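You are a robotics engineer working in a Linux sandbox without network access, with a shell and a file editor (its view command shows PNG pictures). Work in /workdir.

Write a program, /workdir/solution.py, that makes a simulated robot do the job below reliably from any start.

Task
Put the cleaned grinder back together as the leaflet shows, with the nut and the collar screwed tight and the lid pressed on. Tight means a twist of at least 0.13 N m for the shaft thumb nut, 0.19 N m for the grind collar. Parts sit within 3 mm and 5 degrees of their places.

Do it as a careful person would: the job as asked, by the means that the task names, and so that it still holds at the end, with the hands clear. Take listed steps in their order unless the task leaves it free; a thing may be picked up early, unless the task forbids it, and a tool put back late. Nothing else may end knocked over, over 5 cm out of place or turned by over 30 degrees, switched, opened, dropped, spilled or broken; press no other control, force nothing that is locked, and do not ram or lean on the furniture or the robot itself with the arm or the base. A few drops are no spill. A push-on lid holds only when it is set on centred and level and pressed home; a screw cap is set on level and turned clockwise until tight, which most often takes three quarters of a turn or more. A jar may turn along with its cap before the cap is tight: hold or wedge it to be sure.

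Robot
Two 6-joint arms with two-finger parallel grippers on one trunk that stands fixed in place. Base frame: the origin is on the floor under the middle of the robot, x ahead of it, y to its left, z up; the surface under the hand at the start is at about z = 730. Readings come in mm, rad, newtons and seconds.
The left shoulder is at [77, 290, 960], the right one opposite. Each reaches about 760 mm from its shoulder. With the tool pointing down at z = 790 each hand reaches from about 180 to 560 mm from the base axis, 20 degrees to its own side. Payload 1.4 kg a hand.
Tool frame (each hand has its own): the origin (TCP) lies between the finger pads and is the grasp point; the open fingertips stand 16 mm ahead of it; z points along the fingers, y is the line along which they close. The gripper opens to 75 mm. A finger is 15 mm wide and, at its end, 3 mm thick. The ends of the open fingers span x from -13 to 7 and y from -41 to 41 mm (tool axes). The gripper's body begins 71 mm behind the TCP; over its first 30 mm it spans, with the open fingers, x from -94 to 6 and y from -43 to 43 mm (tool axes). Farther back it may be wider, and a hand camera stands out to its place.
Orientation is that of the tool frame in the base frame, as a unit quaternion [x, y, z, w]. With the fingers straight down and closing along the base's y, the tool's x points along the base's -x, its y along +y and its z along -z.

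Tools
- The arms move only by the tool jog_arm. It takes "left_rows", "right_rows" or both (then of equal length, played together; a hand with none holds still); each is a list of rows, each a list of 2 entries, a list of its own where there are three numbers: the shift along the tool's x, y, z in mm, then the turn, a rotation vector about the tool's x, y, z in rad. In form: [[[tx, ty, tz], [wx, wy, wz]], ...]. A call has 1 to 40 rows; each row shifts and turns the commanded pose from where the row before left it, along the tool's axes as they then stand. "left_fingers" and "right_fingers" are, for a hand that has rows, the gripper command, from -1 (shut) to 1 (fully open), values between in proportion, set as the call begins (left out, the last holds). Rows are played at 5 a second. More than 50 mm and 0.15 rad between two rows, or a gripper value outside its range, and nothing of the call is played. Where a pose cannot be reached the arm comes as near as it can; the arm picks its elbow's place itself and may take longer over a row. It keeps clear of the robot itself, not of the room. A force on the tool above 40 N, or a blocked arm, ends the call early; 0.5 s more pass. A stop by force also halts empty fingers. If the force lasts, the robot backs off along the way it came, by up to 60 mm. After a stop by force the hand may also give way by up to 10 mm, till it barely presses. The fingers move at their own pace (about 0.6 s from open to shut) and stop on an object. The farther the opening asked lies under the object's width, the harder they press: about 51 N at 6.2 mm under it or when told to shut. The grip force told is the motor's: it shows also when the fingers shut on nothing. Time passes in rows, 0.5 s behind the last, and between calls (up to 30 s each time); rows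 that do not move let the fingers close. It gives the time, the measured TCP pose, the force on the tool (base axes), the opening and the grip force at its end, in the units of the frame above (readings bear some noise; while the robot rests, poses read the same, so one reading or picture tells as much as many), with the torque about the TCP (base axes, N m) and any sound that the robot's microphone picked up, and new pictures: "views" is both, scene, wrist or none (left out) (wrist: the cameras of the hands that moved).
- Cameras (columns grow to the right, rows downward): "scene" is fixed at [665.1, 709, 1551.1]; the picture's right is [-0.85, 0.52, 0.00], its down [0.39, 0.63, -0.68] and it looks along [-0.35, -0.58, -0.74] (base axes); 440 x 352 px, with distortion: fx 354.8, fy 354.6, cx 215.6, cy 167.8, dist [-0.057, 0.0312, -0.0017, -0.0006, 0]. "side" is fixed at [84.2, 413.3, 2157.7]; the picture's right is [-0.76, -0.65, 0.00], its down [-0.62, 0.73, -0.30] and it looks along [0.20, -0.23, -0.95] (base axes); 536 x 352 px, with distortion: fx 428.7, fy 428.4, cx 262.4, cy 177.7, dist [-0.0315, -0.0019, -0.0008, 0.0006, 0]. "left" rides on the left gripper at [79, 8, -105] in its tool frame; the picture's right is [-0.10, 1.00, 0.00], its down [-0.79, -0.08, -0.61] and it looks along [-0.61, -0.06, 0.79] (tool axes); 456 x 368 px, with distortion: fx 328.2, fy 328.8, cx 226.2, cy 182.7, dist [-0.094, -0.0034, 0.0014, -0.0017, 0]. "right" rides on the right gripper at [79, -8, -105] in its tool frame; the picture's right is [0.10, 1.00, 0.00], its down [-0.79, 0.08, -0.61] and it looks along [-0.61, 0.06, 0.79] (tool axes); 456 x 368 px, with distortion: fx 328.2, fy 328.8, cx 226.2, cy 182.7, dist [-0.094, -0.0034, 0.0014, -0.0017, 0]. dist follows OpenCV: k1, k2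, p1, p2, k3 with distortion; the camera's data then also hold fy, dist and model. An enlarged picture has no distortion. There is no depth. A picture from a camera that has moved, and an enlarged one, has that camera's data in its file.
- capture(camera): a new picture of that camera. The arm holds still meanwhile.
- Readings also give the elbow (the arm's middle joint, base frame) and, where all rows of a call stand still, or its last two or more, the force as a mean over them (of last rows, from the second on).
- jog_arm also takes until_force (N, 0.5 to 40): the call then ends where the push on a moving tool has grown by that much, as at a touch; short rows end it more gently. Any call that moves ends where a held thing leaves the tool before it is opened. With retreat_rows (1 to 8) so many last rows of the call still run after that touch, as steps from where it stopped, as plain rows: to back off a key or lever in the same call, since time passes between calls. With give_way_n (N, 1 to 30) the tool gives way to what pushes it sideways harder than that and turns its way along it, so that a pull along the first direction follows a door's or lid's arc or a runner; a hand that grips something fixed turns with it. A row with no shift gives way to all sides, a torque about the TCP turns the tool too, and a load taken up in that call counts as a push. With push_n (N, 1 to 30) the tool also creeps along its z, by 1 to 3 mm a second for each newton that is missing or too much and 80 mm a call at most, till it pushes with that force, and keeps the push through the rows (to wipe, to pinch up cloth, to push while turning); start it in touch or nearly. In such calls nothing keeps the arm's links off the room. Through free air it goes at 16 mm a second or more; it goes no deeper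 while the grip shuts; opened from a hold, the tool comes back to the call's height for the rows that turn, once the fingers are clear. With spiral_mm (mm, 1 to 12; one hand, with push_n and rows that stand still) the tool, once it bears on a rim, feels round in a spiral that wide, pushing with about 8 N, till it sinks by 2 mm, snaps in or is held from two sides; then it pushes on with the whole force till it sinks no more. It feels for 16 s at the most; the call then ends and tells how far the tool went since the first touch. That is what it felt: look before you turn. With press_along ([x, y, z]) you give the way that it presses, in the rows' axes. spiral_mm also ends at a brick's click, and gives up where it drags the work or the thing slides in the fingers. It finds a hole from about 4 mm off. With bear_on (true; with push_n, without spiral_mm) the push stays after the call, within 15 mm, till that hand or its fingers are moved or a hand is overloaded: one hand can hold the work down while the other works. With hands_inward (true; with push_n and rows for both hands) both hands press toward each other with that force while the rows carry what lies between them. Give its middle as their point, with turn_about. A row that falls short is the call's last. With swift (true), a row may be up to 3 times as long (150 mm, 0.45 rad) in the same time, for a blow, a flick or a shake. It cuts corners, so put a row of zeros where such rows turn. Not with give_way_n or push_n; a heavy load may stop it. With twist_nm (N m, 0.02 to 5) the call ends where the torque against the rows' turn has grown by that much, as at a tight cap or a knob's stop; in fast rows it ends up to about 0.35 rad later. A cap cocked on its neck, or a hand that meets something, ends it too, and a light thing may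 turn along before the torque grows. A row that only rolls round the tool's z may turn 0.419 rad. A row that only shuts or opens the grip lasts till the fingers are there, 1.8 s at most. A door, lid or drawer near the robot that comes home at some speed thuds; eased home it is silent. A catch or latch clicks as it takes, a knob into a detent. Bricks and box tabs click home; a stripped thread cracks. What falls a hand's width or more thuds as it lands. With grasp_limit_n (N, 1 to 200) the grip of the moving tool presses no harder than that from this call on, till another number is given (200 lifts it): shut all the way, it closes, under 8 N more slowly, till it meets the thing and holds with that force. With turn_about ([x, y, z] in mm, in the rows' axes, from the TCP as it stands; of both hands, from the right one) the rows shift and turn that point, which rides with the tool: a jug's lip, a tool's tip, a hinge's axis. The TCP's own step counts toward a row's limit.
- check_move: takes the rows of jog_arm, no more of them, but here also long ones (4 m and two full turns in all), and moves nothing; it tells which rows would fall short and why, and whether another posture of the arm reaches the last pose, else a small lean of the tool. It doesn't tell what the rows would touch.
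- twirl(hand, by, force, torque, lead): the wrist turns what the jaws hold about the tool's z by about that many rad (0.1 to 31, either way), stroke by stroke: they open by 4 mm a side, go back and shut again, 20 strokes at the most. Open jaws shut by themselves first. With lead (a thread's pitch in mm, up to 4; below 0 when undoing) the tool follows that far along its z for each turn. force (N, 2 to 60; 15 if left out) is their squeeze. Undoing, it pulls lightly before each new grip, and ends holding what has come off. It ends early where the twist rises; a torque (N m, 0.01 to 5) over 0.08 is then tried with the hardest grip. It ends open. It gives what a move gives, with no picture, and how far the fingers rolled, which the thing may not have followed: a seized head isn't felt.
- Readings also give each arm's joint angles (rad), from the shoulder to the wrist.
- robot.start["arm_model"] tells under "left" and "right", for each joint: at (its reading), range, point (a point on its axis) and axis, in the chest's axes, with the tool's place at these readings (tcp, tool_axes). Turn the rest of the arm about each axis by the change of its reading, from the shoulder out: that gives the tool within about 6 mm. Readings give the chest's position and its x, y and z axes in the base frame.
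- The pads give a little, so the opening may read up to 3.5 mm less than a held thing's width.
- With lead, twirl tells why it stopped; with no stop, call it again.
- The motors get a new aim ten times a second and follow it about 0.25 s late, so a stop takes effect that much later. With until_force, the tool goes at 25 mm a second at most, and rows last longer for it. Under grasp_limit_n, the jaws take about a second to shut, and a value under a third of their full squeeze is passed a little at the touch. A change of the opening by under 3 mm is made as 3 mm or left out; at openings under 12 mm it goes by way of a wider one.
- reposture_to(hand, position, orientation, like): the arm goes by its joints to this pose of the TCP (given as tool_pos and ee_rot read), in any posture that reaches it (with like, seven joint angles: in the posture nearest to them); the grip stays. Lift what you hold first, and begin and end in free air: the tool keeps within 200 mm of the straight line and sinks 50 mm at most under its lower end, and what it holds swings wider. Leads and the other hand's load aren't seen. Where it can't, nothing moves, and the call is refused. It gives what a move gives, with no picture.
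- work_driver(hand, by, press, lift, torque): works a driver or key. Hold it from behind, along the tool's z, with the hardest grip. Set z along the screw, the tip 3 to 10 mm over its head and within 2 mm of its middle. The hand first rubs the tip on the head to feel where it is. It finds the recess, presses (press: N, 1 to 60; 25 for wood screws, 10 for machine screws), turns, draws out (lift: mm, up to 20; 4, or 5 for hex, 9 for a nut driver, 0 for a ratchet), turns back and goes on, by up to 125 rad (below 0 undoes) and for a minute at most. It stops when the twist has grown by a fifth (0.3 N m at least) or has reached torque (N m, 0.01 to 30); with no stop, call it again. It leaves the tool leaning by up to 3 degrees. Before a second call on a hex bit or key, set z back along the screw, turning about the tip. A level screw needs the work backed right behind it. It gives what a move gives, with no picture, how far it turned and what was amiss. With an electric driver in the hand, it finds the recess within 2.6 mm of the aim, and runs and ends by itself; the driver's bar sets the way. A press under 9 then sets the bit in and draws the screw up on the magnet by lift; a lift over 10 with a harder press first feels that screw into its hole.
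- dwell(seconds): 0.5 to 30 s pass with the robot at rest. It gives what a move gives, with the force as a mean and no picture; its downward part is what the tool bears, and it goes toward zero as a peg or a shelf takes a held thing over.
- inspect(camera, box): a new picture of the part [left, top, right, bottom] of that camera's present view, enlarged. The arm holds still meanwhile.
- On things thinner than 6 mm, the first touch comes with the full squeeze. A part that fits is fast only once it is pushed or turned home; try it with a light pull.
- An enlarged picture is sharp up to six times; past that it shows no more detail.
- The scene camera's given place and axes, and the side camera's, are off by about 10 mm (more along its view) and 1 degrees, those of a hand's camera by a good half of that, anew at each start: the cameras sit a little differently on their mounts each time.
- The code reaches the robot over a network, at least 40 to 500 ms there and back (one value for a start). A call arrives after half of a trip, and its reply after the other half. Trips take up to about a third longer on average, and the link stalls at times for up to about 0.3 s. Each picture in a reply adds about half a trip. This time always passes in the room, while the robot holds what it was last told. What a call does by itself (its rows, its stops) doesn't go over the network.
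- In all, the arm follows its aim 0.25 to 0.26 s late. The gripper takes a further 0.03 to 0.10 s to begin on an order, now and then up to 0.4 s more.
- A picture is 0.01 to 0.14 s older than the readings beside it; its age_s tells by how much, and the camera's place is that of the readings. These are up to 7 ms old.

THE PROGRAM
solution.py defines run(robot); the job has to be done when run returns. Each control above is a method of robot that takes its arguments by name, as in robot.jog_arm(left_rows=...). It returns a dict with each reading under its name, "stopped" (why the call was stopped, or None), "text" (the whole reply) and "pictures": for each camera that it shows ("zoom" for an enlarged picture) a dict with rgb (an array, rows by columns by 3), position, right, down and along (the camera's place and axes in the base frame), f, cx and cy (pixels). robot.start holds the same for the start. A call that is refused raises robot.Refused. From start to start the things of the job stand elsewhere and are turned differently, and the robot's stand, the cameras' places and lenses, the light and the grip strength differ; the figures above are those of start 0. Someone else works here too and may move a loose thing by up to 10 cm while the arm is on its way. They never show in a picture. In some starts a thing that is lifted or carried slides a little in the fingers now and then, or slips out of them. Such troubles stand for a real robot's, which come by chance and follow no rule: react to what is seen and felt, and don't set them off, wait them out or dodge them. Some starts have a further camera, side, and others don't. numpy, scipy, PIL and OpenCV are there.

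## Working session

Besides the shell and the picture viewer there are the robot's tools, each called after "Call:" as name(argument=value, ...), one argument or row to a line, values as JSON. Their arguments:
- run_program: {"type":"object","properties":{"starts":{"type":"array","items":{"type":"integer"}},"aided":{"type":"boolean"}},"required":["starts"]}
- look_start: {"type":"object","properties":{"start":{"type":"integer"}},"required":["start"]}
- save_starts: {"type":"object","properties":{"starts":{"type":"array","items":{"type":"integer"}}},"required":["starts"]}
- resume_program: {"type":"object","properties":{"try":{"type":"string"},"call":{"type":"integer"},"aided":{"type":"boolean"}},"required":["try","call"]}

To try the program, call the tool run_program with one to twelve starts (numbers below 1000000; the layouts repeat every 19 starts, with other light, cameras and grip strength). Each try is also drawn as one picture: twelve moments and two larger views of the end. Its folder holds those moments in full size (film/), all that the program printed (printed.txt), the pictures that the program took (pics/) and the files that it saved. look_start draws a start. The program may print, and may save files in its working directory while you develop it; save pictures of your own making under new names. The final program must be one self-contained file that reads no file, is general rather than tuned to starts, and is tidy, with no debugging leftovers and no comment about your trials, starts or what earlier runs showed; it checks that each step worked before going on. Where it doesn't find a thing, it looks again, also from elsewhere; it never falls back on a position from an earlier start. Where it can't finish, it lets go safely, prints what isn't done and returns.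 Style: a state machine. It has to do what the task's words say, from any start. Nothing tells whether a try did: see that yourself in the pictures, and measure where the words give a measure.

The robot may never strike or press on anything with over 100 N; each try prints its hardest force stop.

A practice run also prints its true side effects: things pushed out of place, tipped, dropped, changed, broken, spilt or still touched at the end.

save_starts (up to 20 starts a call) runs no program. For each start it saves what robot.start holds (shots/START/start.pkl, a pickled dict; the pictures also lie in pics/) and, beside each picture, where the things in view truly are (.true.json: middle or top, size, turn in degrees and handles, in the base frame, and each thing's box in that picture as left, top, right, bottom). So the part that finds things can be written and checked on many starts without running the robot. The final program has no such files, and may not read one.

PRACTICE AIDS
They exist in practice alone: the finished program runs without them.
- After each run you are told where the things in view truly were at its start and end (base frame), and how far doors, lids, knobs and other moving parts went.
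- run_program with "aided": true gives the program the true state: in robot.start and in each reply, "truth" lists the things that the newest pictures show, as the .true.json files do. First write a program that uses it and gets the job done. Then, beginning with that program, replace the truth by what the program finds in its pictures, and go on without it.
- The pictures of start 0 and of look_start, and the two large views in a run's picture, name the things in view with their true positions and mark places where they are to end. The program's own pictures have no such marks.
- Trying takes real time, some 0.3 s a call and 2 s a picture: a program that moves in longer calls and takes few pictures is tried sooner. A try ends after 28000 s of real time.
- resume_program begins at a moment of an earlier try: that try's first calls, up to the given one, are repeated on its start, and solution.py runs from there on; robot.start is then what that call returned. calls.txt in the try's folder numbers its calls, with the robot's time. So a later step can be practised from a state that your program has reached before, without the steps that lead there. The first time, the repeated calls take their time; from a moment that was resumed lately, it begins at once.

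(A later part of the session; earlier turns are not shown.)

```bash
cd /workdir; cat src/a_geom.py src/b_shape.py src/c_models.py
```

```text
"""Put the cleaned coffee grinder back together as its leaflet shows.

Lengths are in mm and angles in rad.  Poses are 4 x 4 matrices in the base frame.
"""
import functools
import itertools
import math
from dataclasses import dataclass

import cv2
import numpy as np
from scipy import linalg, ndimage
from scipy.spatial import ConvexHull
from scipy.spatial.distance import cdist
from scipy.spatial.transform import Rotation

UP = np.array([0.0, 0.0, 1.0])
DEG = math.pi / 180
RANDOM = np.random.default_rng(1)


# ---------------------------------------------------------------- geometry

def rotation(vector):
    return cv2.Rodrigues(np.array(vector, float))[0]


def rotvec(matrix):
    return Rotation.from_matrix(matrix[:3, :3]).as_rotvec()


def pose(turn=None, place=(0, 0, 0)):
    result = np.eye(4)
    if turn is not None:
        result[:3, :3] = turn
    result[:3, 3] = place
    return result


def shift(x=0.0, y=0.0, z=0.0):
    return pose(None, (x, y, z))


def spin(x=0.0, y=0.0, z=0.0):
    return pose(rotation((x, y, z)))


def twist(six):
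    """The pose of a shift (first three numbers) and a rotation vector (last three)."""
    return pose(rotation(six[3:6]), six[:3])


def inverse(frame):
    return pose(frame[:3, :3].T, -frame[:3, :3].T @ frame[:3, 3])


def apply(frame, points):
    return np.asarray(points, float) @ frame[:3, :3].T + frame[:3, 3]


def norm(vector):
    return float(np.linalg.norm(vector))


def unit(vector):
    vector = np.asarray(vector, float)
    return vector / np.maximum(np.linalg.norm(vector, axis=-1, keepdims=True), 1e-12)


def wrap(angle, period=2 * math.pi):
    return (angle + period / 2) % period - period / 2


def angle_between(a, b):
    return math.atan2(norm(np.cross(a, b)), float(np.dot(a, b)))


def swing(a, b):
    """The least rotation that takes direction a to direction b."""
    axis = np.cross(a, b)
    if norm(axis) < 1e-9:
        axis = np.cross(a, np.roll(a, 1) + (0.1, 0.2, 0.3))
    return rotation(unit(axis) * angle_between(a, b))


def heading(vector):
    return math.atan2(vector[1], vector[0])


def between(a, b, share):
    return pose(a[:3, :3] @ rotation(share * rotvec(a[:3, :3].T @ b[:3, :3])),
                a[:3, 3] + share * (b[:3, 3] - a[:3, 3]))


def gap_between(a, b):
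    """Distance and angle from one pose to another."""
    return norm(a[:3, 3] - b[:3, 3]), norm(rotvec(a[:3, :3].T @ b[:3, :3]))


def hand_down(place, yaw=0.0, pitch=0.0):
    """Tool pose with the fingers down, the camera looking toward yaw, the tips leaning that way by pitch."""
    return shift(*place) @ spin(z=yaw) @ spin(y=math.pi - pitch)


# ---------------------------------------------------------------- arm kinematics

class Chain:
    """Forward and inverse kinematics of one arm, from the model that the robot tells."""

    JOINTS = [0, 1, 3, 4, 5, 6]
    REST = np.array([0, 0, math.pi / 2, 0, math.pi / 2, 0])

    def __init__(self, model, chest):
        points = np.array(model["point"], float)[self.JOINTS] + chest
        axes = unit(np.array(model["axis"], float)[self.JOINTS])
        tool = pose(np.array(model["tool_axes"]).T, np.array(model["tcp"]) + chest)
        self.points, self.axes, self.tool = points, axes, tool
        points, axes, tool = self.links(2 * self.REST - np.array(model["at"])[self.JOINTS])
        self.points, self.axes = points, np.round(axes)
        self.points[:, 1] = points[0, 1]
        self.tool = pose(np.round(tool[:3, :3]), (tool[0, 3], points[0, 1], tool[2, 3]))
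        self.limits = np.array(model["range"])[self.JOINTS]
        self.base = self.points[0]
        wrist = np.array([points[4, 0], self.base[1], points[5, 2]])
        self.wrist = apply(inverse(self.tool), wrist)
        self.upper = norm(self.points[2] - self.points[1])
        fore = self.points[3] - self.points[2]
        self.fore, self.crook = norm(fore), math.atan2(fore[2], fore[0])
        self.stub = wrist[0] - self.points[3, 0]

    def links(self, q):
        """Points and axes of the joints, and the tool's pose."""
        frame = np.eye(4)
        points, axes = np.zeros((6, 3)), np.zeros((6, 3))
        for i in range(6):
            points[i], axes[i] = apply(frame, self.points[i]), frame[:3, :3] @ self.axes[i]
            turn = rotation(self.axes[i] * (q[i] - self.REST[i]))
            frame = frame @ pose(turn, self.points[i] - turn @ self.points[i])
        return points, axes, frame @ self.tool

    def forward(self, q):
        return self.links(q)[2]

    def solve(self, tool):
        """Joint angles, elbow up, for a tool pose; None out of reach.  Limits are not checked."""
        wrist = apply(tool, self.wrist)
        azimuth = heading(wrist - self.base)
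        out = np.array([math.cos(azimuth), math.sin(azimuth), 0])
        side = np.array([-out[1], out[0], 0])
        along = tool[:3, 2]
        dip = math.atan2(-along[2], along @ out)
        reach = (wrist - self.base) @ out - (self.points[1, 0] - self.base[0]) - self.stub * math.cos(dip)
        rise = wrist[2] - self.points[1, 2] + self.stub * math.sin(dip)
        cosine = (reach ** 2 + rise ** 2 - self.upper ** 2 - self.fore ** 2) / (2 * self.upper * self.fore)
        if abs(cosine) > 1:
            return None
        bend = math.acos(cosine)
        shoulder = math.atan2(reach, rise) - math.atan2(self.fore * math.sin(bend),
                                                        self.upper + self.fore * math.cos(bend))
        elbow = bend + self.crook
        knuckle = out * math.sin(dip) + UP * math.cos(dip)
        roll = math.atan2(-tool[:3, 0] @ np.cross(along, knuckle), -tool[:3, 0] @ knuckle)
        return np.array([azimuth * self.axes[0, 2], shoulder, elbow, dip - shoulder - elbow + math.pi / 2,
                         math.pi / 2 + math.asin(np.clip(along @ side, -1, 1)) * self.axes[4, 2],
                         roll * self.axes[5, 0]])

    def slack(self, q):
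        """How far the joints stay from their limits and the elbow from being straight."""
        if q is None:
            return -1.0
        return float(min((q - self.limits[:, 0]).min(), (self.limits[:, 1] - q).min(),
                         (q[2] - self.crook - 0.2) / 2))


# ---------------------------------------------------------------- solid models

def polygon_distance(outline, points):
    """Signed distance of plane points from a polygon, below zero inside."""
    a, b = outline, np.roll(outline, -1, axis=0)
    nearest = np.full(points.shape[:-1], np.inf)
    inside = np.zeros(points.shape[:-1], bool)
    for p, q in zip(a, b):
        along, rel = q - p, points - p
        share = np.clip(rel @ along / max(along @ along, 1e-12), 0, 1)
        nearest = np.minimum(nearest, np.linalg.norm(rel - share[..., None] * along, axis=-1))
        if along[1]:
            inside ^= ((p[1] > points[..., 1]) != (q[1] > points[..., 1])) & \
                      (rel[..., 0] < rel[..., 1] * along[0] / along[1])
    return np.where(inside, -nearest, nearest)


class Section:
    """A polygon's signed distance, as a table."""

    CELL, BORDER = 0.25, 6.0

    def __init__(self, outline):
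        self.outline = np.array(outline, float)
        self.low = self.outline.min(axis=0) - self.BORDER
        self.high = self.outline.max(axis=0) + self.BORDER
        self.table = None

    def distance(self, a, b):
        if self.table is None:
            axes = [np.arange(lo, hi + self.CELL, self.CELL) for lo, hi in zip(self.low, self.high)]
            self.table = polygon_distance(self.outline, np.stack(np.meshgrid(*axes, indexing="ij"), -1))
        near_a, near_b = np.clip(a, self.low[0], self.high[0]), np.clip(b, self.low[1], self.high[1])
        rows = ((near_a - self.low[0]) / self.CELL + 0.5).astype(int)
        columns = ((near_b - self.low[1]) / self.CELL + 0.5).astype(int)
        return self.table[rows, columns] + np.hypot(a - near_a, b - near_b)


class Shape:
    """A rigid thing: solids for hiding and colliding, and edges that show in pictures."""

    def __init__(self, spacing=1.5):
        self.spacing = spacing
        self.solids, self.flanks = [], []
        self.points, self.tangents = np.zeros((0, 3)), np.zeros((0, 3))
        self.low, self.high = np.full(3, np.inf), np.full(3, -np.inf)

    def solid(self, distance, low, high):
        self.solids.append((distance, np.array(low, float), np.array(high, float)))
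        self.low, self.high = np.minimum(self.low, low), np.maximum(self.high, high)

    def edge(self, points, tangents):
        self.points = np.vstack([self.points, points])
        self.tangents = np.vstack([self.tangents, unit(tangents)])

    def count(self, length):
        return max(2, round(length / self.spacing))

    def line(self, start, end):
        start, end = np.array(start, float), np.array(end, float)
        n = self.count(norm(end - start))
        self.edge(start + (np.arange(n)[:, None] + 0.5) / n * (end - start), np.tile(end - start, (n, 1)))

    def circle(self, radius, z, centre=(0, 0), arc=(0, 2 * math.pi)):
        n = self.count(max(radius, 4) * (arc[1] - arc[0]))
        angles = arc[0] + (np.arange(n) + 0.5) / n * (arc[1] - arc[0])
        c, s = np.cos(angles), np.sin(angles)
        self.edge(np.c_[centre[0] + radius * c, centre[1] + radius * s, np.full(n, z)], np.c_[-s, c, 0 * c])

    def lathe(self, profile, rims=(), sides=(), centre=(0, 0), arc=(0, 2 * math.pi)):
        """A turned solid.  Rims are the profile's corners that show, sides the stretches that give an outline."""
        section = Section([(r if r else -20, z) for r, z in profile])
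        middle, half = (arc[0] + arc[1]) / 2, (arc[1] - arc[0]) / 2

        def distance(p):
            x, y = p[..., 0] - centre[0], p[..., 1] - centre[1]
            radius = np.hypot(x, y)
            result = section.distance(radius, p[..., 2])
            if half < 3.14:
                beyond = np.abs(wrap(np.arctan2(y, x) - middle)) - half
                result = np.maximum(result, radius * np.sin(np.clip(beyond, -1.5, 1.5)))
            return result

        (_, foot), (wide, top) = np.min(profile, axis=0), np.max(profile, axis=0)
        self.solid(distance, (centre[0] - wide, centre[1] - wide, foot), (centre[0] + wide, centre[1] + wide, top))
        for i in rims:
            self.circle(*profile[i], centre, arc)
        for i in sides:
            self.flanks.append((np.array(centre, float), profile[i], profile[i + 1], middle, half))

    def prism(self, outline, foot, top, frame=np.eye(4), levels=(), corners=()):
        """An outline drawn up along z; it shows at the given levels and upright at the given corners."""
        section, back = Section(outline), inverse(frame)

        def distance(p):
            p = apply(back, p)
            flat = section.distance(p[..., 0], p[..., 1])
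            rise = np.maximum(foot - p[..., 2], p[..., 2] - top)
            return np.where((flat > 0) & (rise > 0), np.hypot(flat, rise), np.maximum(flat, rise))

        ends = apply(frame, [(x, y, z) for x, y in outline for z in (foot, top)])
        self.solid(distance, ends.min(axis=0), ends.max(axis=0))
        for z in levels:
            for a, b in zip(outline, list(outline[1:]) + [outline[0]]):
                self.line(*apply(frame, [(*a, z), (*b, z)]))
        for i in corners:
            self.line(*apply(frame, [(*outline[i], foot), (*outline[i], top)]))

    def box(self, xs, ys, zs, frame=np.eye(4), shown=True):
        outline = [(xs[0], ys[0]), (xs[1], ys[0]), (xs[1], ys[1]), (xs[0], ys[1])]
        self.prism(outline, *zs, frame, zs if shown else (), range(4) if shown else ())

    def hull(self, corners):
        """The convex solid with these corners."""
        planes = np.unique(ConvexHull(corners).equations.round(6), axis=0)
        self.solid(lambda p: (p @ planes[:, :3].T + planes[:, 3]).max(axis=-1),
                   np.min(corners, axis=0), np.max(corners, axis=0))

    def path(self, corners):
        for start, end in zip(corners, corners[1:]):
            self.line(start, end)

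    def distance(self, points, within=6.0):
        """Signed distance of points from the thing, cut off at `within`."""
        result = np.full(len(points), float(within))
        near = np.nonzero(((points > self.low - within) & (points < self.high + within)).all(axis=1))[0]
        points = points[near]
        for distance, low, high in self.solids if len(near) else ():
            close = ((points > low - within) & (points < high + within)).all(axis=1)
            if close.any():
                result[near[close]] = np.minimum(result[near[close]], distance(points[close]))
        return result

    def edges_from(self, eye):
        """Points and tangents of the edges and of the outline seen from a place."""
        points, tangents = [self.points], [self.tangents]
        for centre, (r0, z0), (r1, z1), middle, half in self.flanks:
            away = eye[:2] - centre
            cosine = (r0 + (r1 - r0) / (z1 - z0) * (eye[2] - z0)) / max(norm(away), 1e-6)
            n = self.count(math.hypot(r1 - r0, z1 - z0))
            for sign in (-1, 1) if abs(cosine) < 0.95 else ():
                angle = heading(away) + sign * math.acos(cosine)
                if abs(wrap(angle - middle)) <= half:
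                    out = np.array([math.cos(angle), math.sin(angle)])
                    start, end = np.append(centre + r0 * out, z0), np.append(centre + r1 * out, z1)
                    points.append(start + (np.arange(n)[:, None] + 0.5) / n * (end - start))
                    tangents.append(np.tile(unit(end - start), (n, 1)))
        return np.vstack(points), np.vstack(tangents)

    def hides(self, points, eye, margin=-0.3):
        """Which points the thing hides from a place; all in its own frame."""
        rays = eye - points
        lengths = np.linalg.norm(rays, axis=1)
        rays = rays / lengths[:, None]
        with np.errstate(divide="ignore", invalid="ignore"):
            a, b = (self.low - max(margin, 0) - points) / rays, (self.high + max(margin, 0) - points) / rays
        enter = np.maximum(np.nanmax(np.minimum(a, b), axis=1), 0.3)
        leave = np.minimum(np.nanmin(np.maximum(a, b), axis=1), lengths)
        hidden = np.zeros(len(points), bool)
        live = np.nonzero(enter < leave)[0]
        travelled = enter[live]
        while len(live):
            room = self.distance(points[live] + travelled[:, None] * rays[live], 8.0) - margin
            hidden[live[room < 0]] = True
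            travelled = travelled + np.maximum(room, 0.7)
            going = (room >= 0) & (travelled < leave[live])
            live, travelled = live[going], travelled[going]
        return hidden


# ---------------------------------------------------------------- the hand, the grinder and its parts

TABLE, BOARD = 730.0, 740.0
TURN = 2 * math.pi

# Sections of a finger: z, front x, back x, and from half the opening out: pad, front edge, back edge.
FINGER = np.array([(16.0, 6.95, -3.3, -0.57, 2.8, 2.8), (-10.55, 7.0, -27.85, 0.89, 7.65, 6.6),
                   (-34.0, 7.2, -49.5, 2.18, 17.15, 14.1), (-52.4, 7.45, -70.0, 3.2, 24.6, 21.0),
                   (-70.2, 7.9, -85.0, 4.2, 24.0, 21.0)])
HAND_BALLS = np.array([(x, y, -86, 19) for x in (-80, -55, -30, -6) for y in (-44, -22, 0, 22, 44)] +
                      [(-44, 0, -115, 35), (-44, 0, -150, 35), (-85, 0, -118, 28),
                       (82, 0, -110, 28), (50, 0, -132, 16), (15, 0, -148, 16)], float)
# The hand as the robot's own check for collisions sees it.
COARSE_HAND = np.array([(x, side * y, z, r) for side in (1, -1) for x, y, z, r in (
    (-9, 39, 9, 19), (5, 56, -40, 12), (-20, 63, -70, 14), (-74, 52, -58, 19), (-35, 55, -31, 13),
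    (-35, 5, -140, 37), (32, 5, -140, 17), (71, 13, -107, 17), (90, 16, -112, 13))], float)
PAD = np.array([2.0, 0.0, 13.0])


@functools.lru_cache(64)
def hand_shape(gap):
    """The gripper, with the edges that its own camera sees."""
    shape = Shape()
    for side in (1, -1):
        levels = [[(x, side * (gap / 2 + y), z) for x, y in ((front, pad), (front, thick), (back, thin), (back, pad))]
                  for z, front, back, pad, thick, thin in FINGER]
        for lower, upper in zip(levels, levels[1:]):
            shape.hull(lower + upper)
        shape.path([level[1] for level in levels])
        shape.path([level[3] for level in levels[:3]])
        shape.edge(np.linspace(levels[0][0], levels[0][1], 8)[1:-1], [(0, 1, 0)] * 6)
    shape.box((-96, 11), (-62, 62), (-101, -66), shown=False)
    shape.lathe([(0, -200), (30, -200), (30, -101), (0, -101)], centre=(-44, 0))
    return shape


@functools.lru_cache(64)
def hand_balls(gap):
    """The gripper as balls (x, y, z, radius) for testing room; they grow with the distance from the tips."""
    balls = []
    for z in (16, 13, 10, 6, 2, -3, -9, -16, -24, -33, -43, -54, -66):
        front, back, pad, thick, thin = (np.interp(-z, -FINGER[:, 0], FINGER[:, k]) for k in range(1, 6))
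        for share in np.linspace(0, 1, 2 + int((front - back) / (3.5 + 0.15 * (16 - z)))):
            for y in (pad, thick + share * (thin - thick)):
                balls += [(front + share * (back - front), side * (gap / 2 + y), z, 0.035 * (16 - z)) for side in (1, -1)]
    return np.vstack([balls, HAND_BALLS])


def turned(profile, sides=(), rims=None):
    shape = Shape(1.0)
    shape.lathe(profile, [i for i, (r, _) in enumerate(profile) if r] if rims is None else rims, sides)
    return shape


def rounded(x, half_x, half_y, radius):
    """Outline of a rectangle with round corners whose middle is at (x, 0)."""
    return [(x + sx * (half_x - radius) + radius * math.cos(angle), sy * (half_y - radius) + radius * math.sin(angle))
            for k, (sx, sy) in enumerate(((1, 1), (-1, 1), (-1, -1), (1, -1)))
            for angle in np.linspace(k, k + 1, 5) * TURN / 4]


SLOTS = [TURN / 6, TURN / 2, -TURN / 6]


def body_shape():
    """Origin under the shaft, x toward the cup."""
    shape = Shape(1.5)
    floor, top, inner, outer = 129.3, 149.5, 29.7, 39.7
    shape.lathe([(0, floor), (4, floor), (4, 172.2), (3, 174), (0, 174)], (1, 2, 3), (1,))
    wall = [(inner, floor), (inner, top), (outer, top), (outer, floor)]
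    for slot in SLOTS:
        arc = (slot + 17 * DEG, slot + 103 * DEG)
        shape.lathe(wall, (0, 1, 2), (2,), arc=arc)
        for angle in arc:
            shape.path(apply(spin(z=angle), [(r, 0, z) for r, z in wall + wall[:1]]))
        shape.lathe([(0, floor), (2.23, floor), (2.23, 137.7), (1.26, 138.7), (0, 138.7)], (1, 3), (1,),
                    centre=(35 * math.cos(slot), 35 * math.sin(slot)))
    shape.lathe([(0, 23.1), (42.4, 23.1), (42.4, 125.6), (41.3, 127), (41.3, floor), (0, floor)], (1, 2, 3, 4), (1,))
    shape.box((39, 54.5), (-12, 12), (97.6, 115.4))
    shape.path([(45.5, -8.8, 115.4), (51.9, -8.8, 115.4), (51.9, 8.8, 115.4), (45.5, 8.8, 115.4), (45.5, -8.8, 115.4)])
    shape.lathe([(27.9, 23.1), (27.9, 25.1), (32.1, 25.1), (32.1, 23.1)], range(4), centre=(89.9, 0))
    shape.prism(rounded(38.7, 90, 55, 21.3), 8.5, 23.1, levels=(8.5, 23.1))
    shape.box((-40, 117), (-44, 44), (0, 8.5), shown=False)
    return shape


def chute_shape():
    """Origin in the spout's mouth, x away from the tower."""
    shape = turned([(8, 0), (11, 0), (11, 37.7), (9.2, 39.9), (0, 39.9), (0, 25), (8, 25)], (1,), (0, 1, 2))
    shape.circle(9.2, 39.9, arc=(-2.3, 2.3))
    shape.prism([(-6.3, -10.6), (-39.6, -10.6), (-39.6, 10.6), (-6.3, 10.6)], 26, 39.7, corners=range(4))
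    for z in (26, 39.7):
        shape.path([(-6.3, -10.6, z), (-39.6, -10.6, z), (-39.6, 10.6, z), (-6.3, 10.6, z)])
    shape.box((-38.5, -33.5), (-8, 8), (13, 26))
    return shape


def sweeper_shape():
    shape = turned([(4.5, 0), (19.5, 0), (19.5, 2.6), (8.6, 2.6), (8.6, 12), (4.5, 12)], (3,))
    for k in range(3):
        shape.box((8.6, 19.2), (-0.85, 0.85), (2.6, 5.3), spin(z=k * TURN / 3))
    return shape


def carrier_shape():
    shape = turned([(21.3, 0), (29, 0), (29, 24), (26.1, 24), (25, 22.7), (25, 6.9), (21.3, 6.9)], (1,))
    for k in range(3):
        shape.box((28.5, 39.3), (-5.4, 5.4), (9.2, 12.8), spin(z=k * TURN / 3))
    return shape


def guard_shape():
    shape = turned([(17.6, 0), (21.5, 0), (21.5, 6), (17.6, 6)])
    shape.lathe([(0, 0), (10.8, 0), (10.8, 6), (6.2, 6), (6.2, 28), (4.5, 30), (0, 30)], range(1, 6), (3,))
    for k in range(2):
        shape.box((10.8, 17.6), (-1.7, 1.7), (0, 6), spin(z=k * TURN / 2))
    return shape


def board_shape():
    """Origin in the middle of its top, y along its length."""
    shape = Shape(6.0)
    shape.prism(rounded(0, 160, 420, 12), TABLE - BOARD, 0, levels=(0,))
    return shape


def trunk_shape():
    """The robot's stand, in the base frame."""
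    shape = Shape()
    shape.box((-200, 156), (-425, 425), (700, 850), shown=False)
    shape.box((-200, 30), (-60, 60), (700, 1600), shown=False)
    for y in (-300, 300):
        shape.lathe([(0, 850), (51, 850), (51, 1015), (0, 1015)], centre=(60, y))
    return shape


SHAPES = {
    "trunk": trunk_shape(),
    "board": board_shape(),
    "body": body_shape(),
    "cup": turned([(0, 0), (26.5, 0), (26.5, 58), (24.3, 58), (24.3, 3.4), (0, 3.4)], (1,)),
    "chute": chute_shape(),
    "sweeper": sweeper_shape(),
    "cone": turned([(4.3, 0), (14.5, 0), (9.2, 17), (4.3, 17)], (1,)),
    "spacer": turned([(4.3, 0), (8, 0), (8, 4), (4.3, 4)], (1,)),
    "nut": turned([(4.3, 0), (9, 0), (9, 12), (4.3, 12)], (1,)),
    "spring": turned([(3.05, 0), (4.5, 0), (4.5, 14), (3.05, 14)], (1,)),
    "carrier": carrier_shape(),
    "ring": turned([(17, 0), (23.5, 0), (23.5, 22), (20.3, 22)], (1,), (1, 2, 3)),
    "collar": turned([(40.5, 0), (43.5, 0), (43.5, 25.5), (27.7, 26.3), (27.7, 45), (22.2, 45), (22.2, 28),
                      (18.4, 28), (18.4, 24.6), (40.5, 24.6)], (1, 3)),
    "guard": guard_shape(),
    "hopper": turned([(18.7, 0), (22, 0), (22, 7), (28.5, 7), (28.5, 36), (25.8, 36), (25.8, 22), (18.7, 11.7)],
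                     (3,), (0, 1, 3, 4, 5, 7)),
    "bellows": turned([(22.5, 0), (25, 0), (25, 6), (27.8, 6), (28, 38), (22.5, 38)], (3,), (0, 1, 3, 4, 5)),
    "lid": turned([(0, 0), (22, 0), (22, 7), (28.5, 7), (28.5, 16), (26.5, 18), (0, 18)], (3,), (1, 3, 4, 5)),
}
```

```bash
cd /workdir; cat src/d_vision.py src/e_belief.py
```

```text
# ---------------------------------------------------------------- pictures and model fitting

def sample(image, uv):
    """Bilinear samples of an image at points whose last axis is (column, row)."""
    flat = np.ascontiguousarray(uv, np.float32).reshape(-1, 2)
    padded = np.vstack([flat, np.zeros((-len(flat) % 256 + 256, 2), np.float32)]).reshape(-1, 256, 2)
    values = cv2.remap(image, padded, None, cv2.INTER_LINEAR, borderMode=cv2.BORDER_REPLICATE)
    return values.reshape(-1, *image.shape[2:])[:len(flat)].reshape(*uv.shape[:-1], *image.shape[2:])


def camera_frame(picture):
    axes = np.array([picture["right"], picture["down"], picture["along"]]).T
    return pose(Rotation.from_matrix(axes).as_matrix(), picture["position"])


class View:
    """An undistorted picture with its camera's pose: x to the right, y down, z along the view."""

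    BINS = 8

    def __init__(self, picture, frame=None):
        self.rgb, self.f = picture["rgb"], picture["f"]
        self.middle = np.array([picture["cx"], picture["cy"]])
        if picture.get("dist") is not None:
            lens, plain = (np.array([(self.f, 0, self.middle[0]), (0, fy, self.middle[1]), (0, 0, 1)])
                           for fy in (picture.get("fy", self.f), self.f))
            self.rgb = cv2.undistort(self.rgb, lens, np.array(picture["dist"], float), None, plain)
        self.told = camera_frame(picture)
        self.frame = self.told if frame is None else frame
        self.size = np.array(self.rgb.shape[1::-1])
        self.tone = cv2.GaussianBlur(np.log(self.rgb.astype(np.float32) + 30) * 100, (0, 0), 0.7)
        self.covers = []
        self.responses = {}

    @property
    def eye(self):
        return self.frame[:3, 3]

    def project(self, points):
        local = apply(inverse(self.frame), points)
        return self.middle + self.f * local[..., :2] / np.maximum(local[..., 2:], 1e-3)

    def ray(self, uv):
        flat = (np.asarray(uv, float) - self.middle) / self.f
        return unit(np.concatenate([flat, np.ones_like(flat[..., :1])], -1) @ self.frame[:3, :3].T)

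    def ground(self, uv, z):
        ray = self.ray(uv)
        return self.eye + ray * ((z - self.eye[2]) / ray[..., 2:])

    def holds(self, uv, border=2):
        return ((uv >= border) & (uv <= self.size - 1 - border)).all(axis=-1)

    def scale(self, point):
        """Pixels to the millimetre at a point."""
        return self.f / max((point - self.eye) @ self.frame[:3, 2], 1.0)

    def covered(self, points, covers=()):
        """Which points lie behind the things given as (shape, pose, margin)."""
        hidden = np.zeros(len(points), bool)
        for shape, frame, margin in [*self.covers, *covers]:
            back = inverse(frame)
            hidden[~hidden] = shape.hides(apply(back, points[~hidden]), apply(back, self.eye), margin)
        return hidden

    def normals(self, points, tangents):
        uv = self.project(points)
        along = self.project(points + 0.05 * tangents) - uv
        return uv, unit(along)[:, ::-1] * (1, -1), np.linalg.norm(along, axis=1) / 0.05

    def edges(self, shape, frame, covers=(), border=2):
        """The shape's edges that show, in its own frame."""
        eye = apply(inverse(frame), self.eye)
        points, tangents = shape.edges_from(eye)
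        placed = apply(frame, points)
        uv, _, stretch = self.normals(placed, tangents @ frame[:3, :3].T)
        keep = self.holds(uv, border) & (stretch > 0.3 * self.scale(frame[:3, 3]))
        keep[keep] = ~shape.hides(points[keep], eye)
        keep[keep] = ~self.covered(placed[keep], covers)
        return points[keep], tangents[keep]

    def response(self, shrink):
        """For each direction, how much edge there is at or next to each pixel of the shrunk picture."""
        if shrink not in self.responses:
            tone = cv2.GaussianBlur(self.tone, (0, 0), 0.3 + 0.25 * shrink)
            dx, dy = (cv2.Sobel(tone, cv2.CV_32F, *order, scale=1 / 8) for order in ((1, 0), (0, 1)))
            xx, yy, xy = (dx * dx).mean(axis=2), (dy * dy).mean(axis=2), (dx * dy).mean(axis=2)
            strength = np.sqrt(xx + yy)
            angle = 0.5 * np.arctan2(2 * xy, xx - yy)
            grid = np.stack(np.meshgrid(*map(np.arange, self.size)), -1)
            across = np.stack([np.cos(angle), np.sin(angle)], -1)
            crest = (strength >= sample(strength, grid + across)) & (strength >= sample(strength, grid - across))
            strength = crest * strength ** 2 / (strength ** 2 + 2.5 ** 2)
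            maps = []
            for k in range(self.BINS):
                layer = strength * np.maximum(np.cos(2 * angle - 2 * math.pi * k / self.BINS), 0) ** 3
                layer = cv2.dilate(layer.astype(np.float32), np.ones((shrink | 1, shrink | 1)))[::shrink, ::shrink]
                layer = np.maximum(layer, 0.7 * cv2.dilate(layer, np.ones((3, 3))))
                maps.append(layer - 0.6 * cv2.blur(layer, (13, 13)))
            self.responses[shrink] = np.array(maps)
        return self.responses[shrink]

    def slide(self, points, tangents, reach, shrink=2):
        """Score of edges for each shift in the picture of up to `reach` pixels, and the shifts."""
        maps = self.response(shrink)
        r = max(1, round(reach / shrink))
        uv, normal, _ = self.normals(points, tangents)
        bins = np.round(np.arctan2(normal[:, 1], normal[:, 0]) / math.pi * self.BINS).astype(int) % self.BINS
        total = np.zeros((2 * r + 1, 2 * r + 1), np.float32)
        for (u, v), k in zip(np.round(uv / shrink).astype(int).tolist(), bins.tolist()):
            left, top = max(u - r, 0), max(v - r, 0)
            patch = maps[k, top:max(v + r + 1, 0), left:max(u + r + 1, 0)]
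            total[top - v + r:top - v + r + patch.shape[0], left - u + r:left - u + r + patch.shape[1]] += patch
        return total / max(len(uv), 12), np.arange(-r, r + 1) * shrink

    def crests(self, uv, normal, reach):
        """Offsets along the normals at which the colour changes most, and how clear each is."""
        steps = np.arange(-reach - 1.5, reach + 2)
        tangent = normal[:, ::-1] * (1, -1)
        grid = (uv[:, None, None] + steps[:, None, None] * normal[:, None, None]
                + np.array([-1.5, 0, 1.5])[:, None] * tangent[:, None, None])
        profile = sample(self.tone, grid).mean(axis=2)
        slope = np.sqrt((np.diff(profile, axis=1) ** 2).mean(axis=2))
        before, here, after = slope[:, :-2], slope[:, 1:-1], slope[:, 2:]
        crest = (here > before) & (here >= after)
        offsets = steps[1:-2] + 0.5 + 0.5 * (before - after) / np.minimum(before - 2 * here + after, -1e-6) * crest
        return offsets, crest * here ** 2 / (here ** 2 + 3.0 ** 2)


def match(view, points, tangents, width):
    """For each edge point: its normal in the picture, the offset to the likeliest crest, and its weight."""
    uv, normal, _ = view.normals(points, tangents)
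    offsets, clear = view.crests(uv, normal, math.ceil(2.5 * width))
    weights = clear * np.exp(-0.5 * (offsets / width) ** 2)
    best = weights.argmax(axis=1)
    rows = np.arange(len(uv))
    return normal, offsets[rows, best], weights[rows, best] * view.holds(uv)


class Fit:
    """A shape's pose as fitted to a picture; `info` is what the picture alone tells about it."""

    def __init__(self, frame, score, count, info):
        self.frame, self.score, self.count, self.info = frame, score, count, info


def refine(view, shape, frame, spread, prior=None, covers=(), widths=(4, 2.5, 1.6, 1.1)):
    """Fit a shape's pose to the edges in a picture.

    The pose is drawn toward `prior`, with the given spreads of its six freedoms (or their information matrix).
    """
    prior = frame if prior is None else prior
    spread = np.asarray(spread, float)
    stiffness = np.diag(spread ** -2.0) if spread.ndim == 1 else spread
    info = np.zeros((6, 6))
    for stage, width in enumerate(widths):
        if stage in (0, len(widths) - 2):
            points, tangents = view.edges(shape, frame, covers)
            if len(points) < 8:
                return Fit(frame, 0.0, len(points), info)
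        for _ in range(3):
            placed = apply(frame, points)
            normal, offset, weight = match(view, placed, tangents @ frame[:3, :3].T, width)
            local = apply(inverse(view.frame), placed)
            pull = np.c_[normal, -(normal * local[:, :2]).sum(axis=1) / local[:, 2]] * (view.f / local[:, 2:])
            pull = pull @ view.frame[:3, :3].T @ frame[:3, :3]
            jacobian = np.c_[pull, np.cross(points, pull)]
            weight = weight * min(1, 60 / len(points)) / max(0.6 * width, 0.8) ** 2
            info = jacobian.T @ (jacobian * weight[:, None])
            off = inverse(prior) @ frame
            step = np.linalg.solve(info + stiffness,
                                   jacobian.T @ (weight * offset) - stiffness @ np.r_[off[:3, 3], rotvec(off)])
            frame = frame @ twist(step)
    score = match(view, apply(frame, points), tangents @ frame[:3, :3].T, widths[-1])[2].mean()
    return Fit(frame, float(score), len(points), info)


def search(view, shape, guesses, reach, covers=(), keep=3, level=False):
    """The likeliest poses among guesses that may each be off by `reach` mm across the view.

    With `level` they are moved in their own height, else at their distance from the camera.
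    """
    found = []
    for frame in guesses:
        points, tangents = view.edges(shape, frame, covers, border=-1000)
        if len(points) < 8:
            continue
        every = max(1, len(points) // 160)
        points, tangents = apply(frame, points[::every]), tangents[::every] @ frame[:3, :3].T
        middle = points.mean(axis=0)
        scale = view.scale(middle)
        total, shifts = view.slide(points, tangents, reach * scale, int(np.clip(round(0.7 * scale), 1, 3)))
        rows, columns = np.nonzero(total == cv2.dilate(total, np.ones((7, 7))))
        for i in np.argsort(-total[rows, columns])[:keep]:
            uv = view.project(middle) + (shifts[columns[i]], shifts[rows[i]])
            ray = view.ray(uv)
            if level:
                place = view.ground(uv, middle[2])
            else:
                place = view.eye + ray * view.f / scale / (ray @ view.frame[:3, 2])
            found.append((float(total[rows[i], columns[i]]), shift(*(place - middle)) @ frame))
    return [frame for _, frame in sorted(found, key=lambda item: -item[0])[:keep]]


# ---------------------------------------------------------------- what is known, and how well

def adjoint(frame):
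    """Takes a small shift and turn in a frame's own axes to those of the frame that it is given in."""
    turn, place = frame[:3, :3], frame[:3, 3]
    result = np.zeros((6, 6))
    result[:3, :3] = result[3:, 3:] = turn
    result[:3, 3:] = np.cross(place, turn.T).T
    return result


def untwist(frame):
    return np.r_[frame[:3, 3], rotvec(frame)]


def variance(spread):
    return np.diag(np.square(np.asarray(spread, float)))


class Belief:
    """One Kalman filter over the errors of both arms and cameras and the poses of all things."""

    def __init__(self):
        self.mean, self.cov = np.zeros(0), np.zeros((0, 0))

    def add(self, mean, spread):
        span = slice(len(self.mean), len(self.mean) + len(mean))
        self.mean, self.cov = np.r_[self.mean, mean], linalg.block_diag(self.cov, variance(spread))
        return span

    def rewrite(self, span, jacobian, noise):
        """The errors in a span become this mix of the present ones, with some fresh noise."""
        cross = jacobian @ self.cov
        own = cross @ jacobian.T + noise
        self.cov[span], self.cov[:, span] = cross, cross.T
        self.cov[span, span] = own

    def fade(self, span, kept, spread):
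        """A drifting error keeps only a share of itself."""
        self.mean[span] *= kept
        self.rewrite(span, kept * np.eye(len(self.mean))[span], (1 - kept ** 2) * variance(spread))

    def constrain(self, jacobian, miss, spread):
        """Learn that a mix of the errors should grow by `miss`."""
        cross = jacobian @ self.cov
        gain = np.linalg.solve(cross @ jacobian.T + variance(spread), cross).T
        self.mean = self.mean + gain @ miss
        self.cov = self.cov - gain @ cross

    def doubt(self, thing, origin):
        """Covariance of one pose as seen from another."""
        jacobian = thing.jacobian_from(origin)
        return jacobian @ self.cov @ jacobian.T

    def observe(self, thing, camera, seen, info, noise):
        """Take in a pose, seen from a camera, that was fitted under this filter's own prediction plus `noise`."""
        start = self.mean.copy()
        for _ in range(3):
            jacobian = thing.jacobian_from(camera)
            cross = jacobian @ self.cov
            total = cross @ jacobian.T + noise
            miss = untwist(inverse(thing.frame) @ camera.frame @ seen) + jacobian @ (self.mean - start)
            self.mean = start + cross.T @ np.linalg.solve(total, miss)
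        cov = self.cov - cross.T @ np.linalg.solve(np.eye(6) + info @ total, info) @ cross
        self.cov = (cov + cov.T) / 2


class Thing:
    """Something with an uncertain pose, in the room or fixed to a holder."""

    def __init__(self, belief, kind, local, spread, holder=None):
        self.belief, self.kind, self.anchor, self.holder = belief, kind, local, holder
        self.span = belief.add(np.zeros(6), spread)

    @property
    def shape(self):
        return SHAPES[self.kind]

    @property
    def local(self):
        return self.anchor @ twist(self.belief.mean[self.span])

    @property
    def frame(self):
        return self.holder.frame @ self.local if self.holder else self.local

    @property
    def middle(self):
        return apply(self.frame, (self.shape.low + self.shape.high) / 2)

    def jacobian(self):
        """How the pose, in its own axes, depends on the filter's errors."""
        result = np.eye(len(self.belief.mean))[self.span]
        return result + adjoint(inverse(self.local)) @ self.holder.jacobian() if self.holder else result

    def jacobian_from(self, origin):
        if origin is None:
            return self.jacobian()
        return self.jacobian() - adjoint(inverse(self.frame) @ origin.frame) @ origin.jacobian()

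    def put(self, frame, spread, holder=None):
        """Forget the old pose for this one."""
        self.holder, self.anchor = holder, inverse(holder.frame) @ frame if holder else frame
        self.belief.mean[self.span] = 0
        self.belief.rewrite(self.span, np.zeros((6, len(self.belief.mean))), variance(spread))

    def hand_over(self, holder, spread):
        """From now on it is fixed to another holder; it may have shifted by `spread` meanwhile."""
        frame, jacobian = self.frame, self.jacobian_from(holder)
        self.holder, self.anchor = holder, inverse(holder.frame) @ frame if holder else frame
        self.belief.mean[self.span] = 0
        self.belief.rewrite(self.span, jacobian, variance(spread))

    def loosen(self, spread):
        self.hand_over(self.holder, spread)
```

```bash
cd /workdir; cat src/f_arm.py src/g_room.py
```

```text
# ---------------------------------------------------------------- the arms

class Setback(Exception):
    """A step did not work out; the state machine decides what to do next."""


def probes(shape):
    """Points on a shape's edges, as balls without size."""
    points = shape.points[::max(1, len(shape.points) // 150)]
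    return np.c_[points, np.zeros(len(points))]


def moved(frame, balls):
    return np.c_[apply(frame, balls[:, :3]), balls[:, 3]]


class Arm:
    """One arm: where its hand truly is, and how it is moved.

    `q` are the joint angles as read.  The errors between them and the true pose are the stand's
    shift and turn, an offset for each joint, the sag of four joints, and a drift for the rest.
    """

    DRIFT = np.array([0.8, 0.8, 0.8, 0.002, 0.002, 0.002])
    ERRORS = np.r_[8, 8, 5, 0.015, 0.015, 0.01, 0.002, 0.01, 0.01, 0.05, 0.05, 0.05, 5e-4, 5e-4, 0.005, 0.006, DRIFT]
    SAG = (0.0006, 0.0003, 0.006, 0.015)
    MASSES = np.array([1.47, 0.98, 0.47, 0.4, 0.7])
    LAG = np.array([2, 4, 5, 3, 3, 3]) * 1e-3
    WIND_UP = np.array([24, 48, 36, 36, 36, 36]) * 1e-3
    GIRTH = [45] * 10 + [55, 48]
    RUN_UP = 18.0

    def __init__(self, robot, side, belief):
        self.robot, self.side, self.belief = robot, side, belief
        self.chain = Chain(robot.start["arm_model"][side], np.round(robot.start["chest position"]))
        self.span = belief.add(np.r_[np.zeros(12), self.SAG, np.zeros(6)], self.ERRORS)
        self.told = self.aim = self.told_in(robot.start)
        self.adrift, self.load, self.play, self.bias = False, None, 0.0, np.zeros(3)
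        self.read(robot.start)
        belief.constrain(self.jacobian()[:3], apply(inverse(self.frame), self.told[:3, 3]), [5] * 3)
        outward = np.sign(self.chain.base[1])
        self.home = hand_down(self.chain.base * (1, 1, 0) + (300, 130 * outward, 1000), 0.4 * outward, 15 * DEG)
        self.lens = robot.start["pictures"][side]
        mount = inverse(self.told) @ camera_frame(self.lens)
        self.camera = Thing(belief, "camera", mount, (3.6, 3.6, 7.7, 0.007, 0.007, 0.007), self)
        self.fingers = Thing(belief, "fingers", np.eye(4), (0.1, 0.1, 0.1, 0.002, 0.002, 0.002), self)

    def told_in(self, reply):
        return pose(Rotation.from_quat(reply[f"{self.side}_ee_rot"]).as_matrix(), reply[f"{self.side}_tool_pos"])

    def read(self, reply):
        self.angles = reply[f"{self.side}_joint angles"]
        self.gap = float(reply[f"{self.side}_finger_gap"])
        self.torque = np.array(reply[f"{self.side}_wrist_torque"])
        self.note(self.told_in(reply))

    def note(self, told):
        distance, angle = gap_between(self.told, told)
        if distance + 250 * angle > 0.3:
            self.belief.fade(slice(self.span.stop - 6, self.span.stop),
                             math.exp(-(distance + 250 * angle + 2) / 120), self.DRIFT)
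        self.told = told
        self.q, aimed = self.chain.solve(told), self.chain.solve(self.aim)
        if self.q is None:
            self.q = np.array(self.angles)[Chain.JOINTS]
        if aimed is not None and not self.adrift:
            self.play = -0.002 * np.clip((aimed[0] - self.q[0]) / 0.003, -1, 1)

    # The error model

    def weights(self, q):
        """Torques of gravity on the four joints that sag."""
        points, axes, tool = self.chain.links(q)
        wrist = apply(tool, self.chain.wrist)
        centres = np.array([(points[1] + points[2]) / 2, 0.55 * points[2] + 0.45 * points[3],
                            (points[3] + wrist) / 2, wrist, apply(tool, (-44, 0, -100))])
        arms = [self.MASSES[j - 1:] @ (centres[j - 1:] - points[j]) for j in range(1, 5)]
        return (np.cross(arms, -9.81e-3 * UP) * axes[1:5]).sum(axis=1)

    def bend(self, q):
        errors = self.belief.mean[self.span]
        return errors[6:12] + np.r_[self.play, errors[12:16] * self.weights(q), 0]

    def ends(self):
        """The errors before and behind the joints, as poses."""
        errors, base = self.belief.mean[self.span], self.chain.base
        return shift(*base) @ twist(errors[:6]) @ shift(*-base), twist(errors[16:])

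    def frame_at(self, q):
        stand, drift = self.ends()
        return stand @ self.chain.forward(q + self.bend(q)) @ drift

    @property
    def frame(self):
        return self.frame_at(self.q)

    def joints_for(self, frame):
        """The readings at which the hand truly has this pose; None out of reach."""
        stand, drift = self.ends()
        true = self.chain.solve(inverse(stand) @ frame @ inverse(drift))
        return None if true is None else true - self.bend(true - self.belief.mean[self.span][6:12])

    def jacobian(self):
        points, axes, tool = self.chain.links(self.q + self.bend(self.q))
        joints = adjoint(inverse(tool)) @ np.c_[np.cross(points, axes), axes].T
        result = np.zeros((6, len(self.belief.mean)))
        result[:, self.span] = np.c_[adjoint(inverse(tool) @ shift(*self.chain.base)), joints,
                                     joints[:, 1:5] * self.weights(self.q), np.eye(6)]
        return result

    def balls(self, q, gap=None, frame=None):
        """The arm as balls (x, y, z, radius): coarse and as read, or, given a gap, with the true hand in detail."""
        points, _, tool = self.chain.links(q)
        frame = tool if gap is None else frame
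        links = np.vstack([np.linspace(points[1], points[2], 6), np.linspace(points[2], points[3], 6)[1:], points[4]])
        hand = COARSE_HAND if gap is None else hand_balls(round(gap))
        return np.vstack([np.c_[links, self.GIRTH], moved(frame, hand)])

    def load_balls(self):
        return moved(self.load.local, probes(self.load.shape)) if self.load else None

    # Moving

    def rows(self, aims):
        """Rows of jog_arm through these commanded poses, and the pose after each."""
        rows, poses = [], [self.aim]
        for aim in aims:
            start = poses[-1]
            distance, angle = gap_between(start, aim)
            count = max(1, math.ceil(distance / 48), math.ceil(angle / 0.145))
            for k in range(count):
                poses.append(between(start, aim, (k + 1) / count))
                step = untwist(inverse(poses[-2]) @ poses[-1])
                rows.append([step[:3].tolist(), step[3:].tolist()])
        return rows, poses[1:]

    def jog(self, aims, gap=None, **options):
        """Play commanded poses.  Returns the last reply; `adrift` tells that the aim is no longer known."""
        rows, poses = self.rows(aims)
        if gap is not None:
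            options[f"{self.side}_fingers"] = float(np.clip(gap / 37.5 - 1, -1, 1))
        for i in range(0, len(rows), 40):
            reply = self.robot.jog_arm(**{f"{self.side}_rows": rows[i:i + 40]}, **options)
            cut_short = bool(reply["stopped"]) or "out of reach" in reply["text"]
            self.aim = poses[:i + 40][-1]
            self.adrift = self.adrift or cut_short or "push_n" in options
            self.read(reply)
            if cut_short or "push_n" in options:
                self.aim = self.told
                break
        return reply

    def follow(self, path, gap=None, **options):
        """Play joint angles; a move that is cut short is a setback."""
        reply = self.jog([self.chain.forward(q) for q in path], gap, **options)
        if reply["stopped"] or "out of reach" in reply["text"]:
            raise Setback(f"the {self.side} arm was stopped: {reply['stopped'] or 'out of reach'}")

    def paced(self, path):
        """A closely spaced path thinned to rows as long as allowed, slowing toward both ends."""
        path = np.vstack([self.q, path])
        poses = [self.chain.forward(q) for q in path]
        lengths = np.cumsum([0] + [max(np.divide(gap_between(a, b), (46, 0.14))) for a, b in zip(poses, poses[1:])])
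        marks = np.cumsum(np.r_[0.5, np.ones(math.ceil(lengths[-1] + 0.1) - 1), 0.4, 0.15, 0])
        return np.array([np.interp(marks * lengths[-1] / marks[-1], lengths, joint) for joint in path.T]).T

    def objection(self, path):
        """Why the robot would not go through these joint angles; empty if it would."""
        poses = [self.aim] + [self.chain.forward(q) for q in path[::math.ceil(len(path) / 40)]]
        steps = [untwist(inverse(a) @ b) for a, b in zip(poses, poses[1:])]
        try:
            reply = self.robot.check_move(**{f"{self.side}_rows": [[s[:3].tolist(), s[3:].tolist()] for s in steps]})
        except self.robot.Refused:
            return ""
        return reply.get(f"{self.side} hand would fall short") or ""

    def regain(self):
        """In free air: make the present pose the commanded one."""
        if self.adrift:
            self.aim = self.told
            try:
                self.read(self.robot.reposture_to(
                    hand=self.side, position=self.told[:3, 3].tolist(), like=list(self.angles),
                    orientation=Rotation.from_matrix(self.told[:3, :3]).as_quat().tolist()))
                self.adrift = False
            except self.robot.Refused:
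                pass

    def grip(self, gap, force=200):
        self.jog([self.aim], gap, grasp_limit_n=force)

    def line(self, goal, way, heights):
        """Joint angles for poses that lie back from a goal by these heights."""
        path = [self.joints_for(shift(*(np.asarray(way) * height)) @ goal) for height in heights]
        if min(self.chain.slack(q) for q in path) < 0:
            raise Setback(f"the {self.side} arm cannot reach there")

    def glide(self, goal, way, clear, stop=0.0, **options):
        """Come in on a straight line, with each joint already turning one way so that its lag repeats.

        `way` points back from the goal.  Beyond `clear` the hand may stray; it ends `stop` short of the goal.
        Returns by how much the hand has missed that end.
        """
        shares = np.array([0.5, 1, 1, 0.75, 0.5, 0.25, 0])
        biased = shift(*self.bias) @ goal
        run_up = self.line(biased, way, clear + self.RUN_UP * shares)
        down = self.line(biased, way, np.linspace(clear, stop, 1 + math.ceil((clear - stop) / 4)))
        signs = np.where(run_up[-1] - run_up[1] > -2e-3, 1, -1)
        extra = signs * np.maximum(self.WIND_UP - signs * (run_up[-1] - run_up[1]), 0)
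        back = (self.frame[:3, 3] - goal[:3, 3]) @ way
        out = self.line(goal, way, np.arange(back + 8, clear, 8)) if back + 8 < clear else []
        lag = signs * self.LAG
        self.follow([*out, *(run_up - shares[:, None] * extra + lag), *(down[1:] + lag)], **options)
        return goal[:3, 3] + stop * np.asarray(way) - self.frame[:3, 3]

    def slide(self, offset, step=10.0, gap=None, **options):
        """Move straight by an offset in the base frame."""
        count = math.ceil(norm(offset) / step)
        path = self.line(self.frame, offset, np.arange(1, count + 1) / count)
        self.follow(path + self.LAG * np.clip((path[-1] - self.q) / 0.01, -1, 1), gap, **options)


# ---------------------------------------------------------------- keeping clear

class Room:
    """What one arm has to keep clear of: the table, the things, the robot's trunk and the other arm."""

    MARGIN = 14.0

    def __init__(self, arm, placed, other=None):
        """`placed` are (shape, pose) pairs, `other` the balls of the other arm."""
        self.arm, self.other = arm, other
        self.solids = [(shape, inverse(frame)) for shape, frame in placed]
        self.centres = np.array([apply(frame, (shape.low + shape.high) / 2) for shape, frame in placed]).reshape(-1, 3)
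        self.radii = np.array([norm(shape.high - shape.low) / 2 for shape, _ in placed])

    def around(self, balls, cap=MARGIN):
        """The least distance from the balls to the table and the things."""
        least = min(cap, (balls[:, 2] - balls[:, 3]).min() - TABLE)
        apart = cdist(self.centres, balls[:, :3]) - balls[:, 3] - self.radii[:, None]
        for i in np.nonzero((apart < least).any(axis=1))[0]:
            (shape, back), near = self.solids[i], balls[apart[i] < max(least, 0)]
            if len(near):
                distance = shape.distance(apply(back, near[:, :3]), max(least, 0) + near[:, 3].max() + 1)
                least = min(least, (distance - near[:, 3]).min())
        return float(least)

    def from_robot(self, q):
        """The least distance from the robot's stand and from the other arm."""
        balls = self.arm.balls(q)[6:]
        least = (SHAPES["trunk"].distance(balls[:, :3], 120) - balls[:, 3]).min() + 6
        if self.other is not None:
            least = min(least, (cdist(balls[:, :3], self.other[:, :3]) - balls[:, 3:] - self.other[:, 3]).min())
        return float(least)

    def clearance(self, q, gap, load=None, cap=MARGIN, frame=None):
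        """The room round the arm at these joint angles; `load` are the balls of what it holds."""
        frame = self.arm.frame_at(q) if frame is None else frame
        balls = self.arm.balls(q, gap, frame)
        if load is not None:
            balls = np.vstack([balls, moved(frame, load)])
        return min(self.around(balls, cap), self.from_robot(q))

    def at(self, frame, gap, load=None, cap=MARGIN, slack=0.04):
        """The room round the arm with the hand at a pose; far below zero out of reach."""
        q = self.arm.joints_for(frame)
        return self.clearance(q, gap, load, cap, frame) if self.arm.chain.slack(q) > slack else -100.0

    def routes(self, goal, gap, load=None):
        """Clear ways from where the arm is to a goal, as closely spaced joint angles; the plainest first."""
        chain, start = self.arm.chain, self.arm.q
        ends = [(chain.forward(q)[:3, 3], self.clearance(q, gap, load)) for q in (start, goal)]

        def steps(a, b):
            return np.linspace(a, b, 2 + int(np.abs((b - a) * (30, 30, 25, 17, 14, 10)).max()))[1:]

        def free(q):
            place = chain.forward(q)[:3, 3]
            need = min([self.MARGIN] + [room + 0.15 * norm(place - end) for end, room in ends]) - 1.5
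            return chain.slack(q) > 0 and self.clearance(q, gap, load) >= need

        def raised(q, by):
            if not by:
                return q
            tool = chain.forward(q)
            inward = unit(np.r_[(chain.base - tool[:3, 3])[:2], 0])
            tries = [chain.solve(shift(*(by * (UP + k * inward))) @ tool) for k in (0, 0.4, 0.8)]
            return next((q for q in tries if chain.slack(q) > 0.02), q - by / 450 * np.array([0, 1, 0, 0, 0, 0]))

        rises = sorted(itertools.product((0, 40, 90, 150, 220, 290), repeat=2), key=sum)
        ways = itertools.chain(
            ([raised(start, a), raised(goal, b)] for a, b in rises),
            ([raised(start, a), raised((start + goal) / 2, 150) + RANDOM.normal(0, 0.3, 6), raised(goal, b)]
             for a, b in RANDOM.choice((0, 40, 90, 150), (80, 2))))
        tested = {}
        for way in ways:
            legs = [(a, b) for a, b in zip([start, *way], [*way, goal]) if a is not b]
            for a, b in legs:
                key = a.tobytes() + b.tobytes()
                if key not in tested:
                    tested[key] = all(free(q) for q in RANDOM.permutation(steps(a, b)))
                if not tested[key]:
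                    break
            else:
                yield np.vstack([steps(a, b) for a, b in legs])
```

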